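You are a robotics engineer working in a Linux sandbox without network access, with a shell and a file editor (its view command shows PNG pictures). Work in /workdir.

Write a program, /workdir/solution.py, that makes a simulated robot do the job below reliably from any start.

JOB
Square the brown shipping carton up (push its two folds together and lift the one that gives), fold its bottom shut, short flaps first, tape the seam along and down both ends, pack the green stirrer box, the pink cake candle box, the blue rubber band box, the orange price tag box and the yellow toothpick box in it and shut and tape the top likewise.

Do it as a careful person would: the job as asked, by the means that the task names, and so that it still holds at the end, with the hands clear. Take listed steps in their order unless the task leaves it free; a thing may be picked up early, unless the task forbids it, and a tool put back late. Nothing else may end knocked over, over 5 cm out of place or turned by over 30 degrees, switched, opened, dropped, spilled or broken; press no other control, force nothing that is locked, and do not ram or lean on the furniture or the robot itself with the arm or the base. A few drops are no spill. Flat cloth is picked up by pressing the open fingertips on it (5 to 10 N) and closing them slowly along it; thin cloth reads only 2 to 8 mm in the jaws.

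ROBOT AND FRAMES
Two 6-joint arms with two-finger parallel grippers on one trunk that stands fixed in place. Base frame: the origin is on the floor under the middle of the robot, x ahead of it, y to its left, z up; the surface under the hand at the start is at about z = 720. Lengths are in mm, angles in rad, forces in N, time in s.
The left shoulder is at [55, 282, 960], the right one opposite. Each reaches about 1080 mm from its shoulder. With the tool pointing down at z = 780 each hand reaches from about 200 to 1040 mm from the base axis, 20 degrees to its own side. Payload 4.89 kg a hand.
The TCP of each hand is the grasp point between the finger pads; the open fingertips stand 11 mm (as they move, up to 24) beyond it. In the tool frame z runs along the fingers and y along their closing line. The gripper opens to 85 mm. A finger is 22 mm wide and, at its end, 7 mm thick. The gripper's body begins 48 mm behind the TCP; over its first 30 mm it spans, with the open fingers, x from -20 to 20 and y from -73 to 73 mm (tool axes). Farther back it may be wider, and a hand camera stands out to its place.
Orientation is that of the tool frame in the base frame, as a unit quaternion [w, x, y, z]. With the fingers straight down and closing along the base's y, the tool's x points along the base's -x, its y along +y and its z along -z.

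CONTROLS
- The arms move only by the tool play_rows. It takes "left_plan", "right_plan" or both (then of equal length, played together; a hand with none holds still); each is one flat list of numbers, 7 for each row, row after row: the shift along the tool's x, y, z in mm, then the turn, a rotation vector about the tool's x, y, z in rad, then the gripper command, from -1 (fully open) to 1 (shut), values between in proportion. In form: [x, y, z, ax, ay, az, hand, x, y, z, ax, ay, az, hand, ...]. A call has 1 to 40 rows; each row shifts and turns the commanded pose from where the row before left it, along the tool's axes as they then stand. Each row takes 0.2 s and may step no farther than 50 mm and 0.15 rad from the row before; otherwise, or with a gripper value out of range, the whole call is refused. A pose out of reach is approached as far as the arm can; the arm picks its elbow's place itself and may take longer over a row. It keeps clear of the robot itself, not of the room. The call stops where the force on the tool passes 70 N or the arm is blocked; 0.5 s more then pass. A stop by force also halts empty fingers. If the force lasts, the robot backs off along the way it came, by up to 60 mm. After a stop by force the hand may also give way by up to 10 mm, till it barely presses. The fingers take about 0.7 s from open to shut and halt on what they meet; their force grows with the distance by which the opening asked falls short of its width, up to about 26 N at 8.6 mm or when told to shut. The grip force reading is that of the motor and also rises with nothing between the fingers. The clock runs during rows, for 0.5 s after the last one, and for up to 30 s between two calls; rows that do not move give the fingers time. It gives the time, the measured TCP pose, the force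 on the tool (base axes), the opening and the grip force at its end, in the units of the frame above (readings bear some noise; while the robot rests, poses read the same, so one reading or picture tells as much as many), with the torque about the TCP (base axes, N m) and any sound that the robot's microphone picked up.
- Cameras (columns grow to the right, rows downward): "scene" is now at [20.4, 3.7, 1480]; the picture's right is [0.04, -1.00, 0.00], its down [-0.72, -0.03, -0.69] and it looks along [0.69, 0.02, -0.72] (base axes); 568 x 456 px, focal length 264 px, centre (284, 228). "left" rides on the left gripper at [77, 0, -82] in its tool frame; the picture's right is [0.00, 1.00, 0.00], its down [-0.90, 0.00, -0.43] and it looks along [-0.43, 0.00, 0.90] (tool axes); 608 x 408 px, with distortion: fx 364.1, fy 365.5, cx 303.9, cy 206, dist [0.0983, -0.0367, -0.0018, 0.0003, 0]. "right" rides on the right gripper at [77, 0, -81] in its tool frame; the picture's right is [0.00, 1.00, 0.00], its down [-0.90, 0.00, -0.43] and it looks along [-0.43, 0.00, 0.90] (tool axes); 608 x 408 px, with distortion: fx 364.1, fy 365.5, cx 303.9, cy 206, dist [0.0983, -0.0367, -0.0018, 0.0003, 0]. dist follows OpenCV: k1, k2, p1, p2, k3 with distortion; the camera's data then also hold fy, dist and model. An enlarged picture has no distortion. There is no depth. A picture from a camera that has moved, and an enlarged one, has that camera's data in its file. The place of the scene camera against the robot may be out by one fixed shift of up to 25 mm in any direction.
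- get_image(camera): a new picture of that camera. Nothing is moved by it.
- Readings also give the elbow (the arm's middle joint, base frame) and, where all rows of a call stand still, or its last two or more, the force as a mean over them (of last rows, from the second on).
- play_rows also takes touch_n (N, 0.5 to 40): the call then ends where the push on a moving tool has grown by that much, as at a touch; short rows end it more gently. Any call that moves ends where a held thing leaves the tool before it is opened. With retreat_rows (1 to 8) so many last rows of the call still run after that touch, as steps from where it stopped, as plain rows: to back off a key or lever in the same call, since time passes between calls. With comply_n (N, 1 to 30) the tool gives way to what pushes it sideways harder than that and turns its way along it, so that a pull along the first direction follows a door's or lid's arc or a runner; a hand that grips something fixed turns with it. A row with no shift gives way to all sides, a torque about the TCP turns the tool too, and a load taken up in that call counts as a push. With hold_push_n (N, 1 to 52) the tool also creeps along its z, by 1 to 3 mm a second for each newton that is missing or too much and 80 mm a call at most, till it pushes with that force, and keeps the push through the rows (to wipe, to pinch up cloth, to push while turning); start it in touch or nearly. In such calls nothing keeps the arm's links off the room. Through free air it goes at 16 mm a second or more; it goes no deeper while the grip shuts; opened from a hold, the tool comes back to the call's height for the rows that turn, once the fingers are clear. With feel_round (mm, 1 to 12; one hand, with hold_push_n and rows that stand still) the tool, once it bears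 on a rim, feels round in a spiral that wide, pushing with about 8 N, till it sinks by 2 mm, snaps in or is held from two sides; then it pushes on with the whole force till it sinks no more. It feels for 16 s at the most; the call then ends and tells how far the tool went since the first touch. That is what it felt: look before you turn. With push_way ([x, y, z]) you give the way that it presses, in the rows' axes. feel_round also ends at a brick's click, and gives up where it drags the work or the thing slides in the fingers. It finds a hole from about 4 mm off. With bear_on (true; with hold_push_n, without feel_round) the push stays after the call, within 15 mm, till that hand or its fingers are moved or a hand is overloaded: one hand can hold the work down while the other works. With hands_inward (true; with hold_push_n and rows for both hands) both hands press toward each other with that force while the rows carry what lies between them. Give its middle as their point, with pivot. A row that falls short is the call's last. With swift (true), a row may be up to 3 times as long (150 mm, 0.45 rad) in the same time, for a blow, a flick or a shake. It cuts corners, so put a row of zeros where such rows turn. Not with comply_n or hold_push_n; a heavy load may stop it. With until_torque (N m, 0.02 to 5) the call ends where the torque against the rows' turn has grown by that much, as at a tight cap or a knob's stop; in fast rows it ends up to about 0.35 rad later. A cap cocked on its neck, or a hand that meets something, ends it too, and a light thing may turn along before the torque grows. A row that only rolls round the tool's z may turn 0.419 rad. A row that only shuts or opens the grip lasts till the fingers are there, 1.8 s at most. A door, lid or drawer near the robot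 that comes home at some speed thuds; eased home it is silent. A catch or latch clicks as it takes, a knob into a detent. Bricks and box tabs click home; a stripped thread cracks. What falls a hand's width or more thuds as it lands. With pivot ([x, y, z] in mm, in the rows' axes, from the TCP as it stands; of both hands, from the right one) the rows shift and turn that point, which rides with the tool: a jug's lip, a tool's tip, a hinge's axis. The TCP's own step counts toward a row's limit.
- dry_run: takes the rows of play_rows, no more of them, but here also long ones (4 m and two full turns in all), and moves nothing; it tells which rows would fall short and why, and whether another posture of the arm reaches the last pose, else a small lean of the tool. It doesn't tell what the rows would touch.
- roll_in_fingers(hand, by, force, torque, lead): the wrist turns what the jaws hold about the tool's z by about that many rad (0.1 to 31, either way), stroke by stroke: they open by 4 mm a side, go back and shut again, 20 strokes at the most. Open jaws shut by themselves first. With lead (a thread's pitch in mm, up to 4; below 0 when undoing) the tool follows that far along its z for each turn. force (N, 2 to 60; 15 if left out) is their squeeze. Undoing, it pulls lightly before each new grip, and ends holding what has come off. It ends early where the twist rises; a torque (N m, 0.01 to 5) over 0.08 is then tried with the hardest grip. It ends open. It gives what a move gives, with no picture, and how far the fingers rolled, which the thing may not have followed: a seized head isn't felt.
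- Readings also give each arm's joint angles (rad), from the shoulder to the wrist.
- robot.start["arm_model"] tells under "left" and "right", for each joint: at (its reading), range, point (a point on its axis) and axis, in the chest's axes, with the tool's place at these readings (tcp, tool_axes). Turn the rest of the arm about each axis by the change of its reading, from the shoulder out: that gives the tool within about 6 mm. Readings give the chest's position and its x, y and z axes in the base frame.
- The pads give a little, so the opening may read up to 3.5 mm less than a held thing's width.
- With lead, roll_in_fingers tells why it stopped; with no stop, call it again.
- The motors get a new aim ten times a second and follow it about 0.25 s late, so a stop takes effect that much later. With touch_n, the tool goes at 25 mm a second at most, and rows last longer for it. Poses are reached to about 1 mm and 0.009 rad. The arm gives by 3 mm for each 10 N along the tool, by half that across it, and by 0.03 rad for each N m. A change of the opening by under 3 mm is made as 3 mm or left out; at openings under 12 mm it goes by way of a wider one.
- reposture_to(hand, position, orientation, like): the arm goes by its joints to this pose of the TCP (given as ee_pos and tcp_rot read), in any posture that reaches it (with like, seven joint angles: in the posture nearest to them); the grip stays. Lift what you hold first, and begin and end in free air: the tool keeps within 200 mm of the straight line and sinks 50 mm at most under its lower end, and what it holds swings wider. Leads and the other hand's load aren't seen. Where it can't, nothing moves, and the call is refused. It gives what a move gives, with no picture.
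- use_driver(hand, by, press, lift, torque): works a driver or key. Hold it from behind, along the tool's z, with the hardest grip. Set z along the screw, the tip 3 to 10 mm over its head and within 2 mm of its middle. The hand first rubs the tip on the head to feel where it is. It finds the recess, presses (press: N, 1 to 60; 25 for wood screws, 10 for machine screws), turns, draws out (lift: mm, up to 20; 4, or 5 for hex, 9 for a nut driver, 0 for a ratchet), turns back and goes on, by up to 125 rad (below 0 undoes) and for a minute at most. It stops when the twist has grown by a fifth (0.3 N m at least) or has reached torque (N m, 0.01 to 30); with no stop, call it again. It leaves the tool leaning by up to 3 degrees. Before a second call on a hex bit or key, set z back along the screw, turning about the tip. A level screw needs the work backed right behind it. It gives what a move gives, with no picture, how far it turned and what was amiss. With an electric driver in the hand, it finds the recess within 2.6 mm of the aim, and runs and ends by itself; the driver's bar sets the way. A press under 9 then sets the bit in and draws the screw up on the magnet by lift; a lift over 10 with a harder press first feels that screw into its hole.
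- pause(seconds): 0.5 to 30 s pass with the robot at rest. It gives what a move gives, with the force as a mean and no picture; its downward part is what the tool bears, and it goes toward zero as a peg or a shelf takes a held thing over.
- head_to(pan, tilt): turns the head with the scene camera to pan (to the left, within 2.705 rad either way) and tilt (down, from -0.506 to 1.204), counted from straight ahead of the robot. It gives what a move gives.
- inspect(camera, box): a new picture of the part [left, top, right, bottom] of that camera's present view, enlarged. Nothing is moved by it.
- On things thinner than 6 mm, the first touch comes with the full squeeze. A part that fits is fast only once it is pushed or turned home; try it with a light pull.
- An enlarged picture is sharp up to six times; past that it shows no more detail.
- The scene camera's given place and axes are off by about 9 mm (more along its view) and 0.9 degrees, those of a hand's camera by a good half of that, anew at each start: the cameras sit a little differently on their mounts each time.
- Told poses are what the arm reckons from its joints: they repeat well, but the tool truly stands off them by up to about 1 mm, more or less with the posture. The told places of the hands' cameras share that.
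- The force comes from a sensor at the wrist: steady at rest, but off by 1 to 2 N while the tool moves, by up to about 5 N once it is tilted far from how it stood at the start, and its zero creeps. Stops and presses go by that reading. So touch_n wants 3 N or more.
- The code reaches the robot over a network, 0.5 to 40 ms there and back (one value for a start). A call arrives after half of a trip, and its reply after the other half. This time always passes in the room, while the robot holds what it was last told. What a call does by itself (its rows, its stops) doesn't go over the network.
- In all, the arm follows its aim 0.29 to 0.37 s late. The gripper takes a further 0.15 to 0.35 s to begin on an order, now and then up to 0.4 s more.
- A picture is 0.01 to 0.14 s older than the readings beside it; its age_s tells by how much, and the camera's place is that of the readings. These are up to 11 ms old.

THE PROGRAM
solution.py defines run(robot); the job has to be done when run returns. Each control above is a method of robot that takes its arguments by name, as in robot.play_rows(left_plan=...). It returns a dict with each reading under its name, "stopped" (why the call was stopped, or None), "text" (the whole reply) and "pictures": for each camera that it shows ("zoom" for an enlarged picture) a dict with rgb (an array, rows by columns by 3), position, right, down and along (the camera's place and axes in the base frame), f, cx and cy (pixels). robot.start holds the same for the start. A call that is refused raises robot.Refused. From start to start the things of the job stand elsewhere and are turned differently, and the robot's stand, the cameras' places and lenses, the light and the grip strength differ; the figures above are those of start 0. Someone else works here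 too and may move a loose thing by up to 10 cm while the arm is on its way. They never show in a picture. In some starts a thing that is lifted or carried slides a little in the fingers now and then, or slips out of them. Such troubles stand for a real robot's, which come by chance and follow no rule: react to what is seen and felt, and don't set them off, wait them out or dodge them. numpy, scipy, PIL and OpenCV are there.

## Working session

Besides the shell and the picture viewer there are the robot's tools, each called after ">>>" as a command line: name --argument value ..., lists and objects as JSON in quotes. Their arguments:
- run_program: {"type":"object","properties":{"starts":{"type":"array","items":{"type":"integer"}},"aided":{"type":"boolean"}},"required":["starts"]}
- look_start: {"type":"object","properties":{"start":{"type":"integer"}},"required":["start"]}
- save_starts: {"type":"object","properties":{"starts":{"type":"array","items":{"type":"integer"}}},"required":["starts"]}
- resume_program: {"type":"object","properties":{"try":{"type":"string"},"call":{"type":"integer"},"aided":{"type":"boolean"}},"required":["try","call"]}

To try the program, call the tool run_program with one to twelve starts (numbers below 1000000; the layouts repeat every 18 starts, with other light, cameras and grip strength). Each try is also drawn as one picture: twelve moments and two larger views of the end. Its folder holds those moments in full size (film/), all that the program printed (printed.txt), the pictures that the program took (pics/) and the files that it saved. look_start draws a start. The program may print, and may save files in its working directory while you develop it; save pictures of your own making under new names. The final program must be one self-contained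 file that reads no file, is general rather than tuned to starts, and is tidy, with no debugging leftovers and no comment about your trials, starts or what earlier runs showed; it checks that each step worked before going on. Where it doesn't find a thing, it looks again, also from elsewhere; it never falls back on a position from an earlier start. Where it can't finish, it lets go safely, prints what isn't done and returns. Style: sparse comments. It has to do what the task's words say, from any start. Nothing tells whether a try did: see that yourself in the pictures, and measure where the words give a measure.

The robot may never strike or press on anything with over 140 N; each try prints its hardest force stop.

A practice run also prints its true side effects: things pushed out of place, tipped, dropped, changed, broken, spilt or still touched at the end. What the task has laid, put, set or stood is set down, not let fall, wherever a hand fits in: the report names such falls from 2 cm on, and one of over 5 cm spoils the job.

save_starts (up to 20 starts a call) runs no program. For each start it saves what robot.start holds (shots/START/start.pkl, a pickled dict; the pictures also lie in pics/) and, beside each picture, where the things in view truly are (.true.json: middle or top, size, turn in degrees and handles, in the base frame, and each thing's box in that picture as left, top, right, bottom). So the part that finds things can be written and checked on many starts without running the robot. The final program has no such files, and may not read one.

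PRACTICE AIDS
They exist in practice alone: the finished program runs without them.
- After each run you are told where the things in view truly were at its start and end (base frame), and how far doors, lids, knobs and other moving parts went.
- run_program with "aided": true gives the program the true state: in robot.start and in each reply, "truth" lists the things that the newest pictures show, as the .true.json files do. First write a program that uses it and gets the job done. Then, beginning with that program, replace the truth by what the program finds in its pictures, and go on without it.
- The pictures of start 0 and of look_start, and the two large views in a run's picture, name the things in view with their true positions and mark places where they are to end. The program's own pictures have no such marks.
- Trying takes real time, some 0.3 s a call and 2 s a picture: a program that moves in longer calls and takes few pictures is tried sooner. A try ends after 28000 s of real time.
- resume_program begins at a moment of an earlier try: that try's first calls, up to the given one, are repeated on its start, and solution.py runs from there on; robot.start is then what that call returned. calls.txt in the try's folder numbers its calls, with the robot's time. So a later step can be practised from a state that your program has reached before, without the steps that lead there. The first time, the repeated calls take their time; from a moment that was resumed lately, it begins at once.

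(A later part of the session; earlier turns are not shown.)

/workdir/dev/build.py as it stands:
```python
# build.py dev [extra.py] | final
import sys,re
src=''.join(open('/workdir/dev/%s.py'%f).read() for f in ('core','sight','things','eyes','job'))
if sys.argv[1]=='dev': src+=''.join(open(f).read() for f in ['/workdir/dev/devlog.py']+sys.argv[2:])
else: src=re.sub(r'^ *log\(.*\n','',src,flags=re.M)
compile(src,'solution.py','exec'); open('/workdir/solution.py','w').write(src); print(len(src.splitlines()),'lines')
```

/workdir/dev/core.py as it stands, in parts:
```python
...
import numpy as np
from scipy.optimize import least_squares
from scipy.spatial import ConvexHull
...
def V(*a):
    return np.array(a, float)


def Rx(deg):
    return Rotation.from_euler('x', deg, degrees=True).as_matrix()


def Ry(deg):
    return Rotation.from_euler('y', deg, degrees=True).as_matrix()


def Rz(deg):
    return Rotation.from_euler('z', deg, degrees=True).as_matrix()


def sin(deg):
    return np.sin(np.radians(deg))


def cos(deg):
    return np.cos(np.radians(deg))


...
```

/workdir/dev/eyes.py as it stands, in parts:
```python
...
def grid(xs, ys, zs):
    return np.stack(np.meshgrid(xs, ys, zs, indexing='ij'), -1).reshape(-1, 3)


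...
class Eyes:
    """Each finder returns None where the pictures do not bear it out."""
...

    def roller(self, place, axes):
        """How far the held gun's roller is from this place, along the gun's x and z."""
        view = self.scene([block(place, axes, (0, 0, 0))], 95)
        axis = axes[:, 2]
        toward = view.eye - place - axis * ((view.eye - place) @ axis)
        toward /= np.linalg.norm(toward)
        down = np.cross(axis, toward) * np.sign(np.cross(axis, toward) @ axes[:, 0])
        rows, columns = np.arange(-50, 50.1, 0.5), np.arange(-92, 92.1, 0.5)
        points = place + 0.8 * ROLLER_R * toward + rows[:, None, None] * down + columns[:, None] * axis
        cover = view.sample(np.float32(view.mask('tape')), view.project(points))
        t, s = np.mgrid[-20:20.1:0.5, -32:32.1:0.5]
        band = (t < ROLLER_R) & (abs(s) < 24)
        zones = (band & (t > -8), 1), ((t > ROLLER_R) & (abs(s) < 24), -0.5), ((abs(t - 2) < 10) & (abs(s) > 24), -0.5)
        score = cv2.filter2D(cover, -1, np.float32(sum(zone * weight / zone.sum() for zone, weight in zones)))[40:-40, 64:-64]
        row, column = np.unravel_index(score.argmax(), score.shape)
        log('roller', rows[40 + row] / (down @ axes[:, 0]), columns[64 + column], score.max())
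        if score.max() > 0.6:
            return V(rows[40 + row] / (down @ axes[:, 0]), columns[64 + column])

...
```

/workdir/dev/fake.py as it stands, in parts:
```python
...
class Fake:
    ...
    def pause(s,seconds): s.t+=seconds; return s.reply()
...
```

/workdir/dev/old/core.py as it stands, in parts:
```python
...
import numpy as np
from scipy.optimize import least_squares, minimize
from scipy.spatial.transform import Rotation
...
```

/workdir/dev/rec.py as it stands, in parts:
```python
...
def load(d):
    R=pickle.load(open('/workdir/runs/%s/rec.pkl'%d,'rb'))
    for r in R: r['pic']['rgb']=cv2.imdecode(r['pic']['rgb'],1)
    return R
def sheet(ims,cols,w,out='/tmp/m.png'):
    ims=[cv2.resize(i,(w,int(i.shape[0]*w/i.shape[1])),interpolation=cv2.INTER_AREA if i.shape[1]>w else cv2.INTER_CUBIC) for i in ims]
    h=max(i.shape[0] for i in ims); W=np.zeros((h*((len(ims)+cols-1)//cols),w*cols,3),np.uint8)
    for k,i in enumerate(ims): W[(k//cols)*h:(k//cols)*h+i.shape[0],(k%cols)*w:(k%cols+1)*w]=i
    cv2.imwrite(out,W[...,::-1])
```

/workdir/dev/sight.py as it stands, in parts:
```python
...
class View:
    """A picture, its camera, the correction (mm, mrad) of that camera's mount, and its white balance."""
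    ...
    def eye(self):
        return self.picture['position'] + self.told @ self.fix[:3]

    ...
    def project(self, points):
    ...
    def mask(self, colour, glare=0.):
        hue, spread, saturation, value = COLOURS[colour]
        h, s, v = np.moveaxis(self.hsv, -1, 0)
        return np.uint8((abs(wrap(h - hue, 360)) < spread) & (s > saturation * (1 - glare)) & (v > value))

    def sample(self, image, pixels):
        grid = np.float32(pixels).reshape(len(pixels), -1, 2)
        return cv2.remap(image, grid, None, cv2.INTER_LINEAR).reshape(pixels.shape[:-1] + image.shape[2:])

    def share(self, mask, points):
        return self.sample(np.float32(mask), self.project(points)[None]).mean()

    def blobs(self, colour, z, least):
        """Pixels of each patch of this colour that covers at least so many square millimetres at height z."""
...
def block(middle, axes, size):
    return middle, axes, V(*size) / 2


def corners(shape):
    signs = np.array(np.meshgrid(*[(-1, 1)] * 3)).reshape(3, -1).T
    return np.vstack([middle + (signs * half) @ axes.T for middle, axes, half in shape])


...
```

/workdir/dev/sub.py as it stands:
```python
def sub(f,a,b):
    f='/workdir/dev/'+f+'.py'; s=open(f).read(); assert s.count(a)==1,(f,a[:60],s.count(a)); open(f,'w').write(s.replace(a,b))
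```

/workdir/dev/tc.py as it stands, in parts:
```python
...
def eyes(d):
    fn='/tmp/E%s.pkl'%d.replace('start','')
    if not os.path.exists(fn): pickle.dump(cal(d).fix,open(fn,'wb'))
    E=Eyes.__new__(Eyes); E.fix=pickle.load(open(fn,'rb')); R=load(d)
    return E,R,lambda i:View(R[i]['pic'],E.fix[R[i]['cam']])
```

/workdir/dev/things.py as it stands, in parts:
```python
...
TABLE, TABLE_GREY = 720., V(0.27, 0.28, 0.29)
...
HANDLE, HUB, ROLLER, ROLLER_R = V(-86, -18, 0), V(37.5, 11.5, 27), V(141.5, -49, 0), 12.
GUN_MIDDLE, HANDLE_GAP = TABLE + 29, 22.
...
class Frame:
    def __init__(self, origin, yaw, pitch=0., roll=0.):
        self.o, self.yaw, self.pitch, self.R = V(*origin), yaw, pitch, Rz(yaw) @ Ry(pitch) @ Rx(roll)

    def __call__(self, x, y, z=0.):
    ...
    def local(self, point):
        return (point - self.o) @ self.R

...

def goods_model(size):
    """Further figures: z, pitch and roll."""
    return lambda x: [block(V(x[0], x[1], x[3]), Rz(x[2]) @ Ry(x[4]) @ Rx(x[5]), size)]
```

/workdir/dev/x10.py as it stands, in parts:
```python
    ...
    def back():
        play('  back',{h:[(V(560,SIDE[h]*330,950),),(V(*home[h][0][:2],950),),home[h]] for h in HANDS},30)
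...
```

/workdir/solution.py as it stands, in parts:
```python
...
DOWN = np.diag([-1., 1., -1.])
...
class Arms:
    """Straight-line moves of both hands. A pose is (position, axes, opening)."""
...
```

View /tmp/m.png

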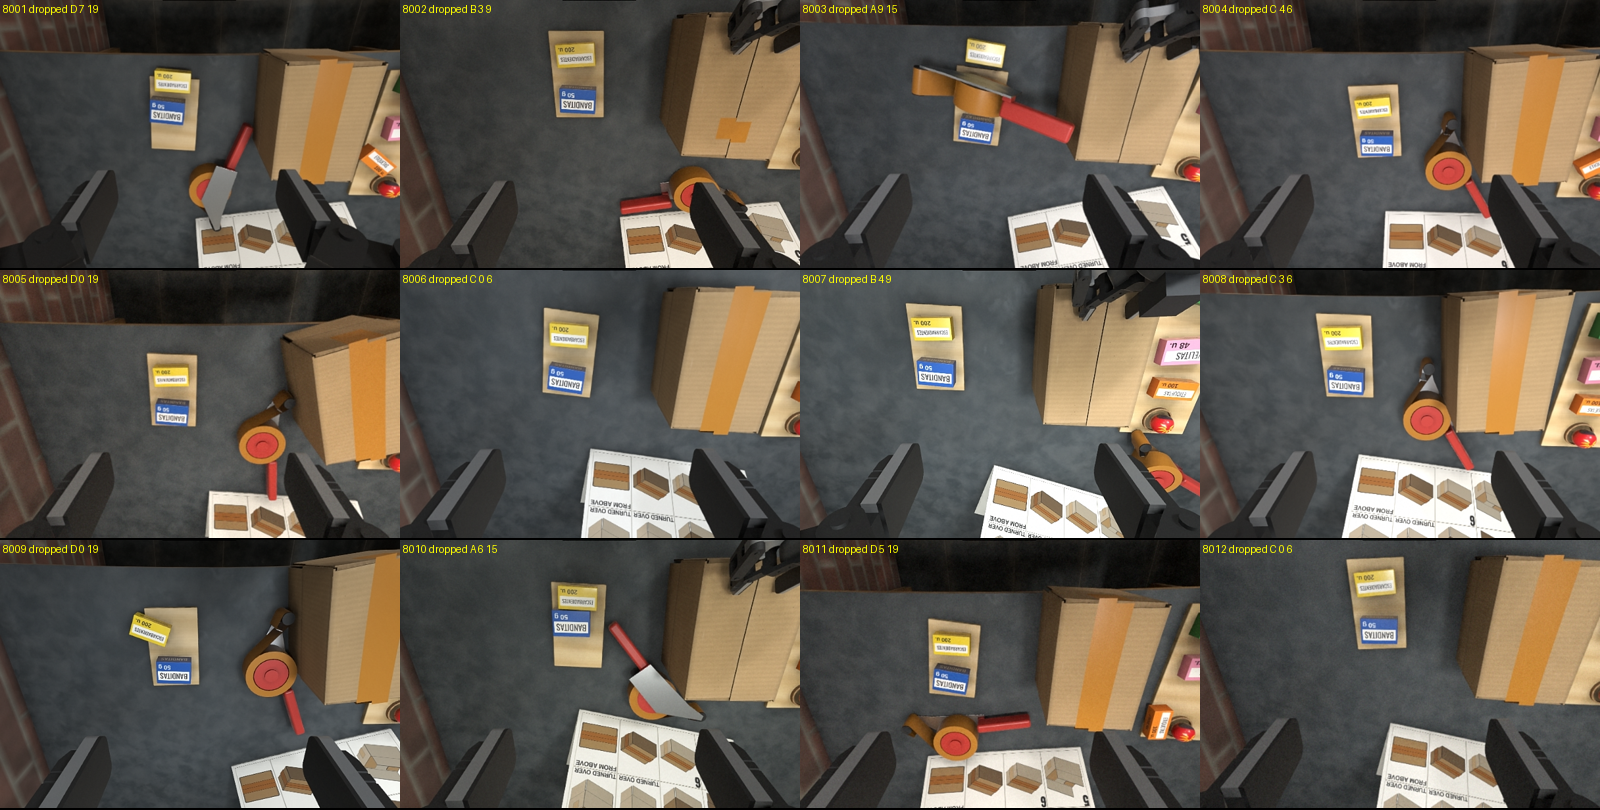

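```bash
cd /workdir; cat dev/rec.py dev/sub.py; sed -n 1,60p dev/kin.py
```

```text
import pickle,cv2,numpy as np
def load(d):
    R=pickle.load(open('/workdir/runs/%s/rec.pkl'%d,'rb'))
    for r in R: r['pic']['rgb']=cv2.imdecode(r['pic']['rgb'],1)
    return R
def sheet(ims,cols,w,out='/tmp/m.png'):
    ims=[cv2.resize(i,(w,int(i.shape[0]*w/i.shape[1])),interpolation=cv2.INTER_AREA if i.shape[1]>w else cv2.INTER_CUBIC) for i in ims]
    h=max(i.shape[0] for i in ims); W=np.zeros((h*((len(ims)+cols-1)//cols),w*cols,3),np.uint8)
    for k,i in enumerate(ims): W[(k//cols)*h:(k//cols)*h+i.shape[0],(k%cols)*w:(k%cols+1)*w]=i
    cv2.imwrite(out,W[...,::-1])
def sub(f,a,b):
    f='/workdir/dev/'+f+'.py'; s=open(f).read(); assert s.count(a)==1,(f,a[:60],s.count(a)); open(f,'w').write(s.replace(a,b))
class Arm:
    def __init__(s,model,chest):
        k=[0,1,3,4,5,6]
        s.q0=np.array(model['at'])[k]; s.lim=np.array(model['range'])[k]
        s.pt=np.array(model['point'])[k]+chest; s.ax=np.array(model['axis'])[k]
        s.ax/=np.linalg.norm(s.ax,axis=1)[:,None]
        s.tcp=np.array(model['tcp'])+chest; s.R0=Rot.from_matrix(np.array(model['tool_axes']).T).as_matrix()
    def fk(s,q):
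        R=np.eye(3); t=np.zeros(3); pts=[]; axs=[]
        for p,a,d in zip(s.pt,s.ax,q-s.q0):
            pts.append(R@p+t); axs.append(R@a)
            M=cv2.Rodrigues(a*d)[0]; t=t+R@(p-M@p); R=R@M
        return R@s.tcp+t,R@s.R0,np.array(pts),np.array(axs)
    def ik(s,q,p,R,n=30):
        q=np.array(q,float)
        for _ in range(n):
            p1,R1,pts,axs=s.fk(q)
            e=np.r_[p-p1,300*Rot.from_matrix(R@R1.T).as_rotvec()]
            if np.linalg.norm(e)<0.05: break
            J=np.vstack([np.cross(axs,p1-pts).T,300*axs.T])
            d=np.linalg.solve(J.T@J+25*np.eye(6),J.T@e)
            q+=d/max(1,np.abs(d).max()/0.4)
        return q,np.linalg.norm(e)
    def follow(s,q,poses,show=True):
        p,R=s.fk(q)[:2]; out=[]
        for P in poses:
            P=(np.array(P[0],float),P[1]); w=Rot.from_matrix(R.T@P[1]).as_rotvec(); n=int(max(np.linalg.norm(P[0]-p)/30,np.linalg.norm(w)/0.1))+1
            worst=0; mar=9; step=0
            for i in range(1,n+1):
                q1,e=s.ik(q,p+(P[0]-p)*i/n,R@Rot.from_rotvec(w*i/n).as_matrix()); step=max(step,np.abs(q1-q).max()); q=q1
                worst=max(worst,e); mar=min(mar,(q-s.lim[:,0]).min(),(s.lim[:,1]-q).min())
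            p,R=P[:2]; out.append((q,worst,mar,step))
            if show:
                pts=s.fk(q)[2]
                print('  q',np.round(q,2).tolist(),'err %.1f margin %.2f step %.2f'%(worst,mar,step),'w1',pts[3].astype(int),'w2',pts[4].astype(int))
        return q if show else out
```

```bash
cd /workdir; python3 - <<'E'
exec(open('/workdir/dev/sub.py').read())
sub('core','from scipy.optimize import least_squares','from scipy.optimize import least_squares, minimize')
sub('things',"""        self.o, self.yaw, self.pitch, self.R = V(*origin), yaw, pitch, Rz(yaw) @ Ry(pitch) @ Rx(roll)
""","""        self.o, self.yaw, self.pitch, self.roll = V(*origin), yaw, pitch, roll
        self.R = Rotation.from_euler('ZYX', (yaw, pitch, roll), degrees=True).as_matrix()
""")
sub('eyes','''    def roller(self, place, axes):''','''    def fallen_gun(self, views):
        """The gun in any pose: the one that puts its handle on red and its roll on tape in all of the views."""
        rod = grid(np.linspace(-62, 62, 17), [0], [0])
        ring = np.array([(HUB - HANDLE) * V(1, 1, 0) + 43 * V(cos(t), sin(t), 0) for t in range(0, 360, 20)])
        soft = lambda view, *colours: cv2.GaussianBlur(np.float32(np.max([view.mask(c) for c in colours], 0)), (0, 0), 4)
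        masks = [(view, soft(view, 'red'), soft(view, 'red', 'tape')) for view in views]

        def misfit(x):
            at = Frame(x[:3], *x[3:])
            return 1 - np.mean([0.7 * view.share(red, at.o + rod @ at.R.T) + 0.3 * view.share(roll, at.o + ring @ at.R.T)
                                for view, red, roll in masks])

        guesses = []
        for view, pixels in ((view, pixels) for view in views for pixels in view.blobs('red', GUN_MIDDLE, 1200)[:3]):
            middle = pixels.mean(0)
            way = np.linalg.eigh(np.cov(pixels.T))[1][:, 1]
            ends = middle + np.outer(np.percentile((pixels - middle) @ way, [0, 100]), way)
            for one, other in product(*np.stack([view.back(ends, TABLE + z) for z in range(15, 230, 15)], 1)):
                for x, y, z in (one - other, other - one)[:2 * int(abs(np.linalg.norm(one - other) - 138) < 18)]:
                    yaw, pitch = np.degrees([np.arctan2(y, x), np.arctan2(-z, np.hypot(x, y))])
                    guesses += [V(*(one + other) / 2, yaw, pitch, roll) for roll in (0, 90, 180, 270)]
        if guesses:
            x = min(guesses, key=misfit)
            x = minimize(misfit, x, method='Nelder-Mead', options={'initial_simplex': x + 6 * np.eye(7, 6), 'maxfev': 300}).x
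            log('fallen gun', len(guesses), x, misfit(x))
            if misfit(x) < 0.3:
                return Frame(Frame(x[:3], *x[3:])(*-HANDLE), *x[3:])

    def roller(self, place, axes):''')
E
cat > dev/tg.py <<'E'
import sys,glob,time; sys.path.insert(0,'/workdir/dev'); import rec
src=''.join(open('/workdir/dev/%s.py'%f).read() for f in ('core','sight','things','eyes','job')); exec(src)
np.set_printoptions(precision=1,suppress=True)
def log(*a): print('  ',*a)
ims=[]; n=int(sys.argv[2])
for d in sorted(glob.glob('/workdir/runs/%s_*'%sys.argv[1])):
    R=rec.load(d.split('/')[-1]); e=Eyes.__new__(Eyes); e.gain={}; e.fix={c:np.zeros(6) for c in ('scene','left','right')}
    for c in e.fix: e.view(c,{'pictures':{c:next(r for r in R if r['cam']==c)['pic']}})
    views=[View(r['pic'],r['fix'],e.gain[r['cam']]) for r in R[-n:]]
    t=time.time(); print(d[-4:]); F=[]; log=lambda *a:(print('  ',*a),F.append(a[2])); g=e.fallen_gun(views); print('   %.1f s'%(time.time()-t))
    for v in views:
        im=v.picture['rgb'].copy()
        if F:
            x=F[0]; f=Frame(Frame(x[:3],*x[3:])(*-HANDLE),*x[3:])
            P=[f(x,-18,0) for x in range(-152,-19,12)]+[f(37.5+51*cos(t),11.5+51*sin(t),24) for t in range(0,360,15)]+[f(141.5,-49,z) for z in(-24,0,24)]
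            for u in v.project(np.array(P)): cv2.circle(im,(int(u[0]),int(u[1])),2,(0,255,0) if g else (0,255,255),-1)
            c=v.project(f.o); u,w=np.int32(np.clip(c-130,0,v.size-260)); im=im[w:w+260,u:u+260]
        ims.append(im)
rec.sheet(ims,6,240)
E
python3 dev/tg.py 070 2
```

```text
8001
   fallen gun 720 [ 862.  -168.5  775.1   -9.1   39.6  159.7] 0.24745381
   0.4 s
8002
   fallen gun 1192 [1014.8  -30.7  736.9   21.9   41.7  294.7] 0.31853402
   0.5 s
8003
   fallen gun 1152 [ 742.  -199.9  863.1  -88.    34.   272.5] 0.14901078
   0.5 s
8004
   fallen gun 904 [ 886.7 -160.3  793.7   -8.9   43.   263.4] 0.17267895
   0.6 s
8005
   fallen gun 1144 [ 908.  -120.2  781.2   -5.6   43.4    1. ] 0.114108264
   0.5 s
8006
   0.1 s
8007
   fallen gun 1128 [1066.7  244.3  756.1 -133.2  -28.8  276.7] 0.38583678
   0.6 s
8008
   fallen gun 1200 [ 835.5 -214.2  788.9  -10.2   47.2  -23.8] 0.18208802
   0.7 s
8009
   fallen gun 992 [ 794.7 -115.6  789.4    0.4   47.2  253.1] 0.1098575
   0.6 s
8010
   fallen gun 912 [ 747.7 -202.4  742.3   13.    24.8   96. ] 0.50863427
   0.5 s
8011
   fallen gun 1848 [ 984.1 -368.6  782.5  -22.3   37.4  -49.9] 0.047348022
   0.9 s
8012
   0.0 s
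```

View /tmp/m.png

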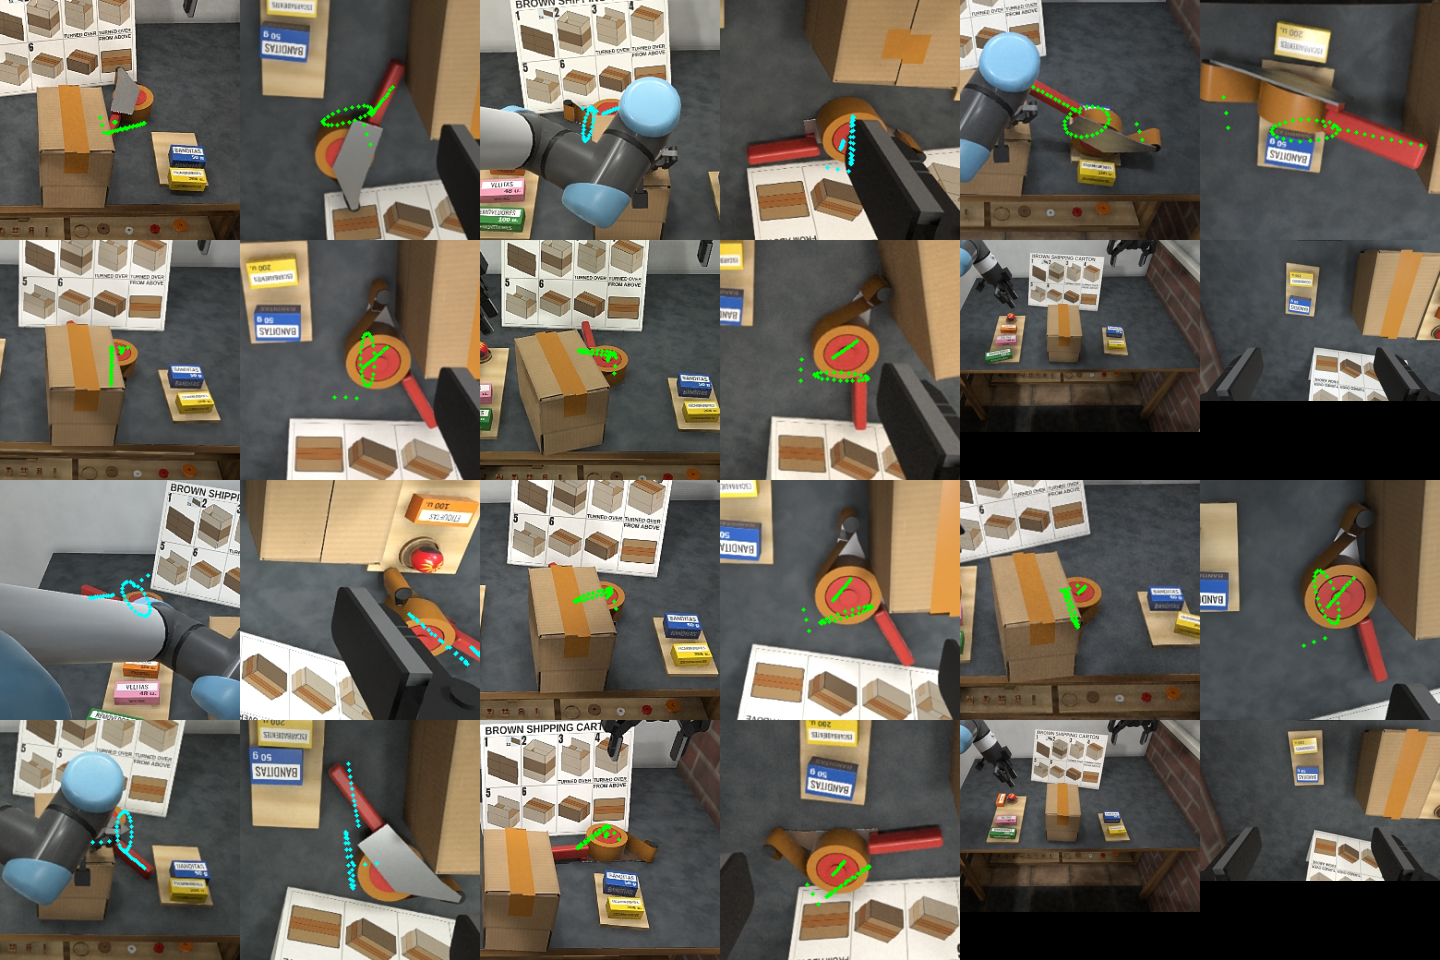

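```bash
cd /workdir; python3 - <<'E'
exec(open('/workdir/dev/sub.py').read())
s=open('/workdir/dev/eyes.py').read()
a=s.index('    def fallen_gun'); b=s.index('    def roller(self')
new='''    def fallen_gun(self, views):
        """The gun in any pose: the one that puts its handle on a red stripe and its roll on tape in all of the views."""
        rod = grid(np.linspace(-62, 62, 17), [0], [0])
        ring = np.array([(HUB - HANDLE) * V(1, 1, 0) + 43 * V(cos(t), sin(t), 0) for t in range(0, 360, 20)])
        soft = lambda view, *colours: cv2.GaussianBlur(np.float32(np.max([view.mask(c) for c in colours], 0)), (0, 0), 4)
        masks = [(view, soft(view, 'red'), soft(view, 'red', 'tape')) for view in views]

        def misfit(x):
            at, worth = Frame(x[:3], *x[3:]), []
            handle, roll = at.o + rod @ at.R.T, at.o + ring @ at.R.T
            for view, red, tape in masks:
                side = np.cross(at.R[:, 0], at.o - view.eye)
                side *= 28 / np.linalg.norm(side)
                stripe = view.share(red, handle) - view.share(red, np.r_[handle + side, handle - side])
                worth.append(0.7 * stripe + 0.3 * view.share(tape, roll))
            return 1 - np.mean(worth) + max(0, TABLE - roll[:, 2].min()) / 100

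        guesses = []
        for view, pixels in ((view, pixels) for view in views for pixels in view.blobs('red', GUN_MIDDLE, 1200)[:3]):
            middle = pixels.mean(0)
            way = np.linalg.eigh(np.cov(pixels.T))[1][:, 1]
            ends = middle + np.outer(np.percentile((pixels - middle) @ way, [0, 100]), way)
            for one, other in product(*np.stack([view.back(ends, TABLE + z) for z in range(15, 230, 15)], 1)):
                for x, y, z in (one - other, other - one)[:2 * int(abs(np.linalg.norm(one - other) - 135) < 25)]:
                    yaw, pitch = np.degrees([np.arctan2(y, x), np.arctan2(-z, np.hypot(x, y))])
                    guesses += [V(*(one + other) / 2, yaw, pitch, roll) for roll in (0, 90, 180, 270)]
        if guesses:
            x = min(guesses, key=misfit)
            x = minimize(misfit, x, method='Nelder-Mead', options={'initial_simplex': x + 6 * np.eye(7, 6), 'maxfev': 300}).x
            log('fallen gun', len(guesses), x, misfit(x))
            if misfit(x) < 0.3:
                return Frame(Frame(x[:3], *x[3:])(*-HANDLE), *x[3:])

'''
open('/workdir/dev/eyes.py','w').write(s[:a]+new+s[b:])
E
python3 dev/tg.py 070 2
```

```text
8001
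   fallen gun 1064 [ 826.2 -162.8  799.5  -11.4   30.7  160.4] 0.31172895
   1.1 s
8002
   fallen gun 1560 [1004.9  -35.3  746.  -158.8  -34.3  162.1] 0.4161774
   1.2 s
8003
   fallen gun 1440 [ 742.1 -198.3  864.3  -93.4   31.9  273.8] 0.19561505
   0.8 s
8004
   fallen gun 1224 [ 902.8 -161.9  783.3  167.1  -40.8   41.9] 0.38316512
   0.8 s
8005
   fallen gun 1440 [1039.2  -74.8  759.8 -171.   -10.4  -48.6] 0.23788548
   0.8 s
8006
   0.0 s
8007
   fallen gun 1496 [1056.1  233.5  766.8 -134.1  -28.3  305.1] 0.4060058
   0.8 s
8008
   fallen gun 1752 [ 837.  -211.9  793.2  155.1  -45.1  193.1] 0.4311719
   0.9 s
8009
   fallen gun 1312 [ 810.3 -110.3  779.5  171.8  -41.2   10.3] 0.408058
   0.8 s
8010
   fallen gun 1424 [ 746.3 -194.8  750.3   28.7    9.6  137.9] 0.56491995
   0.8 s
8011
   fallen gun 2416 [ 927.6 -259.3  773.3  -64.5   18.7  112.1] 0.22032917
   1.2 s
8012
   0.0 s
```

View /tmp/m.png

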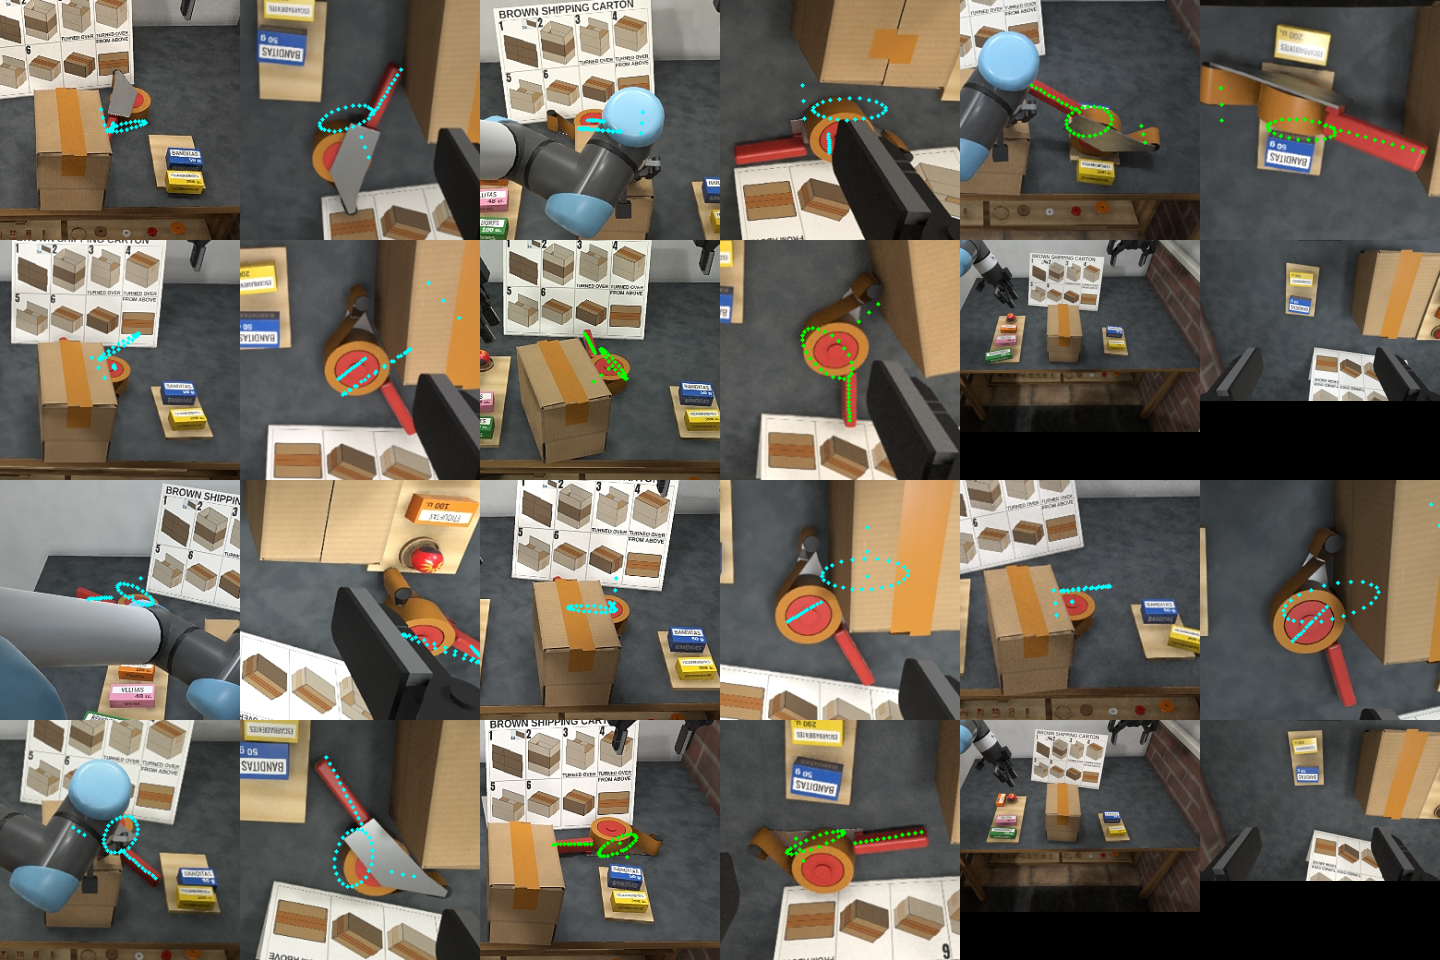

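```bash
cd /workdir; cat > /tmp/rect.py <<'E'
import sys,glob,time; sys.path.insert(0,'/workdir/dev'); import rec
src=''.join(open('/workdir/dev/%s.py'%f).read() for f in ('core','sight','things','eyes','job')); exec(src)
R=rec.load('070_start8010'); r=R[-1]; v=View(r['pic'],r['fix'])
f=Frame((746.3,-195.5,749),30,0,180); f=Frame(f(*-HANDLE),30,0,180)
ims=[]
for z in (-29,0):
    xs,ys=np.arange(-180,180,0.33),np.arange(90,-90,-0.33)
    P=f.o+np.stack(np.meshgrid(xs,ys,[z]),-1)[:,:,0]@f.R.T
    im=np.uint8(np.clip(v.sample(v.rgb,v.project(P))*255,0,255)).copy()
    for x in range(-160,180,20): cv2.line(im,(int((x+180)/.33),0),(int((x+180)/.33),545),(0,255,0) if x==0 else (0,110,0),1)
    for y in range(-80,90,20): cv2.line(im,(0,int((90-y)/.33)),(1090,int((90-y)/.33)),(0,255,0) if y==0 else (0,110,0),1)
    ims.append(im)
rec.sheet(ims,1,900)
E
python3 /tmp/rect.py
```

```text
(no output)
```

View /tmp/m.png

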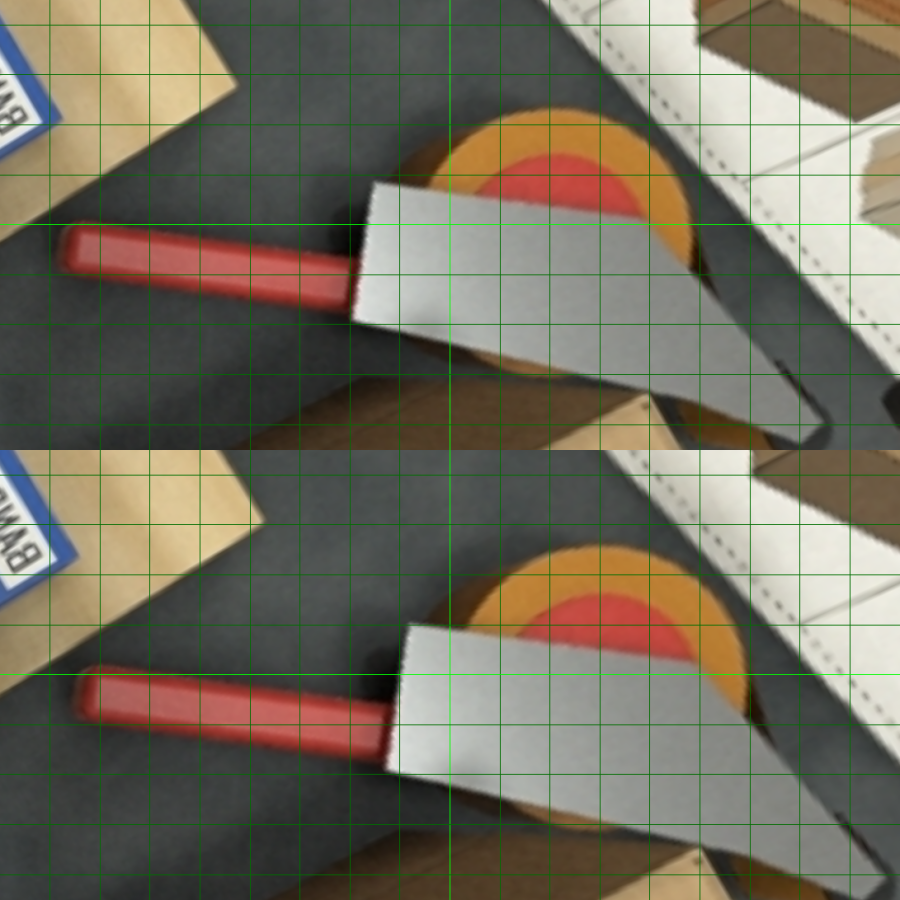

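```bash
cd /workdir; python3 - <<'E'
exec(open('/workdir/dev/sub.py').read())
sub('things','''def goods_model(size):''','''def gun_parts():
    """The corner points and the colour of each part, from the plate up, measured from the handle's middle."""
    drum = lambda radius, *zs: [(*HUB[:2] + radius * V(cos(t), sin(t)), z) for t in range(0, 360, 30) for z in zs]
    plate = [(x, y, -27) for x, y in ((-38, 26), (71, 26), (153, -46), (147, -56), (-38, -29))]
    handle = corners([block(HANDLE, np.eye(3), (135, 23, 30))])
    parts = (plate, None), (drum(36, -25), 'red'), (drum(52, -24, 24), 'tape'), (handle, 'red'), (drum(36, 26), 'red')
    return [(points - HANDLE, colour) for points, colour in parts]


def goods_model(size):''')
s=open('/workdir/dev/eyes.py').read()
a=s.index('    def fallen_gun'); b=s.index('    def roller(self')
new='''    def fallen_gun(self, views):
        """The gun in any pose: the one whose drawing agrees best with the colours in all of the views."""
        parts, ink = gun_parts(), {None: 1, 'tape': 2, 'red': 3}
        masks = [np.maximum(2 * view.mask('tape'), 3 * view.mask('red', 0.3))[::2, ::2] for view in views]
        gain = np.array([[0, 0, 0, 0], [0, 0, -0.4, -1], [-0.4, 0, 0.4, -0.4], [-1, 0, -1, 1]])  # drawn, seen

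        def agreement(x):
            at, counts = Frame(x[:3], *x[3:]), 0
            for view, mask in zip(views, masks):
                drawn = np.zeros_like(mask)
                for points, colour in parts[::1 if at.local(view.eye)[2] > 0 else -1]:
                    pixels = np.int32(8 * view.project(at.o + points @ at.R.T))
                    cv2.fillConvexPoly(drawn, cv2.convexHull(pixels), ink[colour], shift=4)
                counts += np.bincount((4 * drawn + mask)[drawn > 0], minlength=16).reshape(4, 4)
            return counts

        misfit, guesses = lambda x: -np.sum(gain * agreement(x)), []
        for pixels in views[0].blobs('red', GUN_MIDDLE, 1200)[:3]:
            middle, way = pixels.mean(0), np.linalg.eigh(np.cov(pixels.T))[1][:, 1]
            ends = middle + np.outer(np.percentile((pixels - middle) @ way, [0, 100]), way)
            for one, other in product(*np.stack([views[0].back(ends, TABLE + z) for z in range(15, 230, 15)], 1)):
                for x, y, z in (one - other, other - one)[:2 * int(abs(np.linalg.norm(one - other) - 135) < 25)]:
                    yaw, pitch = np.degrees([np.arctan2(y, x), np.arctan2(-z, np.hypot(x, y))])
                    guesses += [V(*(one + other) / 2, yaw, pitch, roll) for roll in (0, 90, 180, 270)]
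        polish = lambda x: minimize(misfit, x, method='Nelder-Mead', options={'initial_simplex': x + 8 * np.eye(7, 6), 'maxfev': 250}).x
        if guesses:
            x = min(map(polish, sorted(guesses, key=misfit)[:4]), key=misfit)
            counts = agreement(x)[2:]
            log('fallen gun', len(guesses), x, 100 * counts[:, 2:].diagonal() / counts.sum(1))
            if np.all(counts[:, 2:].diagonal() > V(0.5, 0.75) * counts.sum(1)):
                return Frame(Frame(x[:3], *x[3:])(*-HANDLE), *x[3:])

'''
open('/workdir/dev/eyes.py','w').write(s[:a]+new+s[b:])
E
sed -i 's/for r in R\[-n:\]\]/for r in R[-n:][::-1]]/' dev/tg.py; python3 dev/tg.py 070 2
```

```text
8001
   fallen gun 1064 [ 865.7 -160.6  748.1  -16.7   -0.4  183.4] [82.6 75.3]
   1.4 s
8002
   fallen gun 1240 [1031.9 -141.2  731.1  101.4    1.7    6.7] [51.4 53.6]
   1.5 s
8003
   fallen gun 640 [ 743.4 -199.6  860.1 -105.1   22.1  274.1] [74.6 91.1]
   1.0 s
8004
   fallen gun 896 [1008.   -60.2  750.  -150.3    5.1    2.9] [65.2 61.1]
   1.8 s
8005
   fallen gun 880 [1032.5  -74.   749.1 -172.8   -0.6    4.7] [72.4 78.3]
   1.9 s
8006
   0.0 s
8007
   fallen gun 1008 [1053.   241.1  773.3   54.2   12.7   41. ] [ 0. 66.]
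   1.8 s
8008
   fallen gun 1392 [ 953.6 -111.5  744.3 -149.5    4.3    5.1] [61.7 64.6]
   1.6 s
8009
   fallen gun 984 [ 912.5  -36.   753.  -159.2    1.7   -1.2] [69.4 69.4]
   1.3 s
8010
   fallen gun 816 [ 754.4 -193.5  741.3   38.1    1.9  172.9] [50.9 82.1]
   1.2 s
8011
   fallen gun 1640 [ 951.5 -252.8  749.6  -83.8    1.5    1.1] [85.4 79.7]
   1.7 s
8012
   0.0 s
```

View /tmp/m.png

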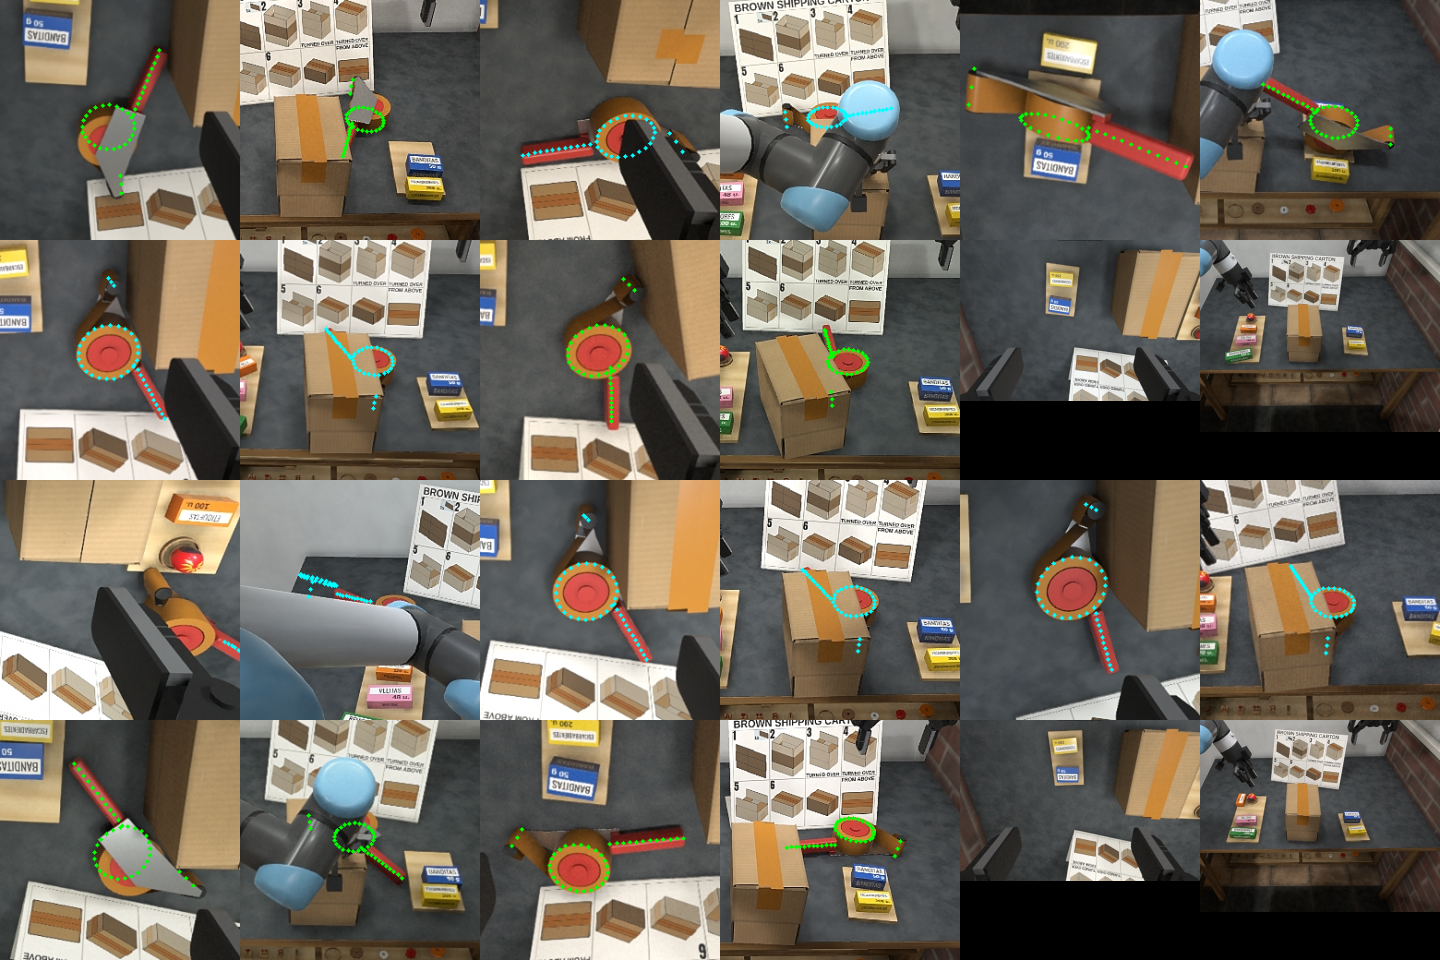

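```bash
cd /workdir; grep -l dry_run dev/*.py dev/old/*.py runs/*/solution.py | head; cat > /tmp/dr.py <<'E'
def MAIN(robot):
    a=Arms(robot)
    def dry(way):
        (p,R,_),rows=a.aim['right'],[]
        for p1,R1 in way:
            rows+=[*R.T@(p1-p),*Rotation.from_matrix(R.T@R1).as_rotvec(),0]; p,R=p1,R1
        try:
            r=robot.dry_run(right_plan=[round(float(v),5) for v in rows]); print({k:v for k,v in r.items() if k in('text','stopped')}, list(r))
        except robot.Refused as e: print('refused',e)
    P=V(760,-490,900)
    dry([(P,DOWN)])
    dry([(P,Rz(80)@DOWN),(P,Rz(150)@DOWN)])
    dry([(P,Rz(80)@DOWN),(P,Rz(165)@DOWN)])
    dry([(P,Rz(-80)@DOWN),(P,Rz(-178)@DOWN)])
    dry([(V(1100,-50,750),DOWN),(P,DOWN)])
    dry([(V(990,-75,850),Rz(90)@DOWN),(V(990,-75,750),Ry(-30)@Rz(175)@DOWN)])
    dry([(P,DOWN),(V(800,-490,800),Rx(-78)@DOWN)])
    dry([(P,DOWN),(V(800,-490,800),Rx(-55)@DOWN)])
    dry([(P,Rz(-90)@DOWN),(V(800,-490,800),Rx(-78)@Rz(-170)@DOWN)])
    dry([(P,Rz(90)@DOWN),(V(800,-490,800),Rx(-78)@Rz(170)@DOWN)])
    print(robot.pause(seconds=0.5)['t'])
E
python3 dev/build.py dev /tmp/dr.py
```

```text
runs/003_start0/solution.py
runs/030_start130/solution.py
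1639 lines
```

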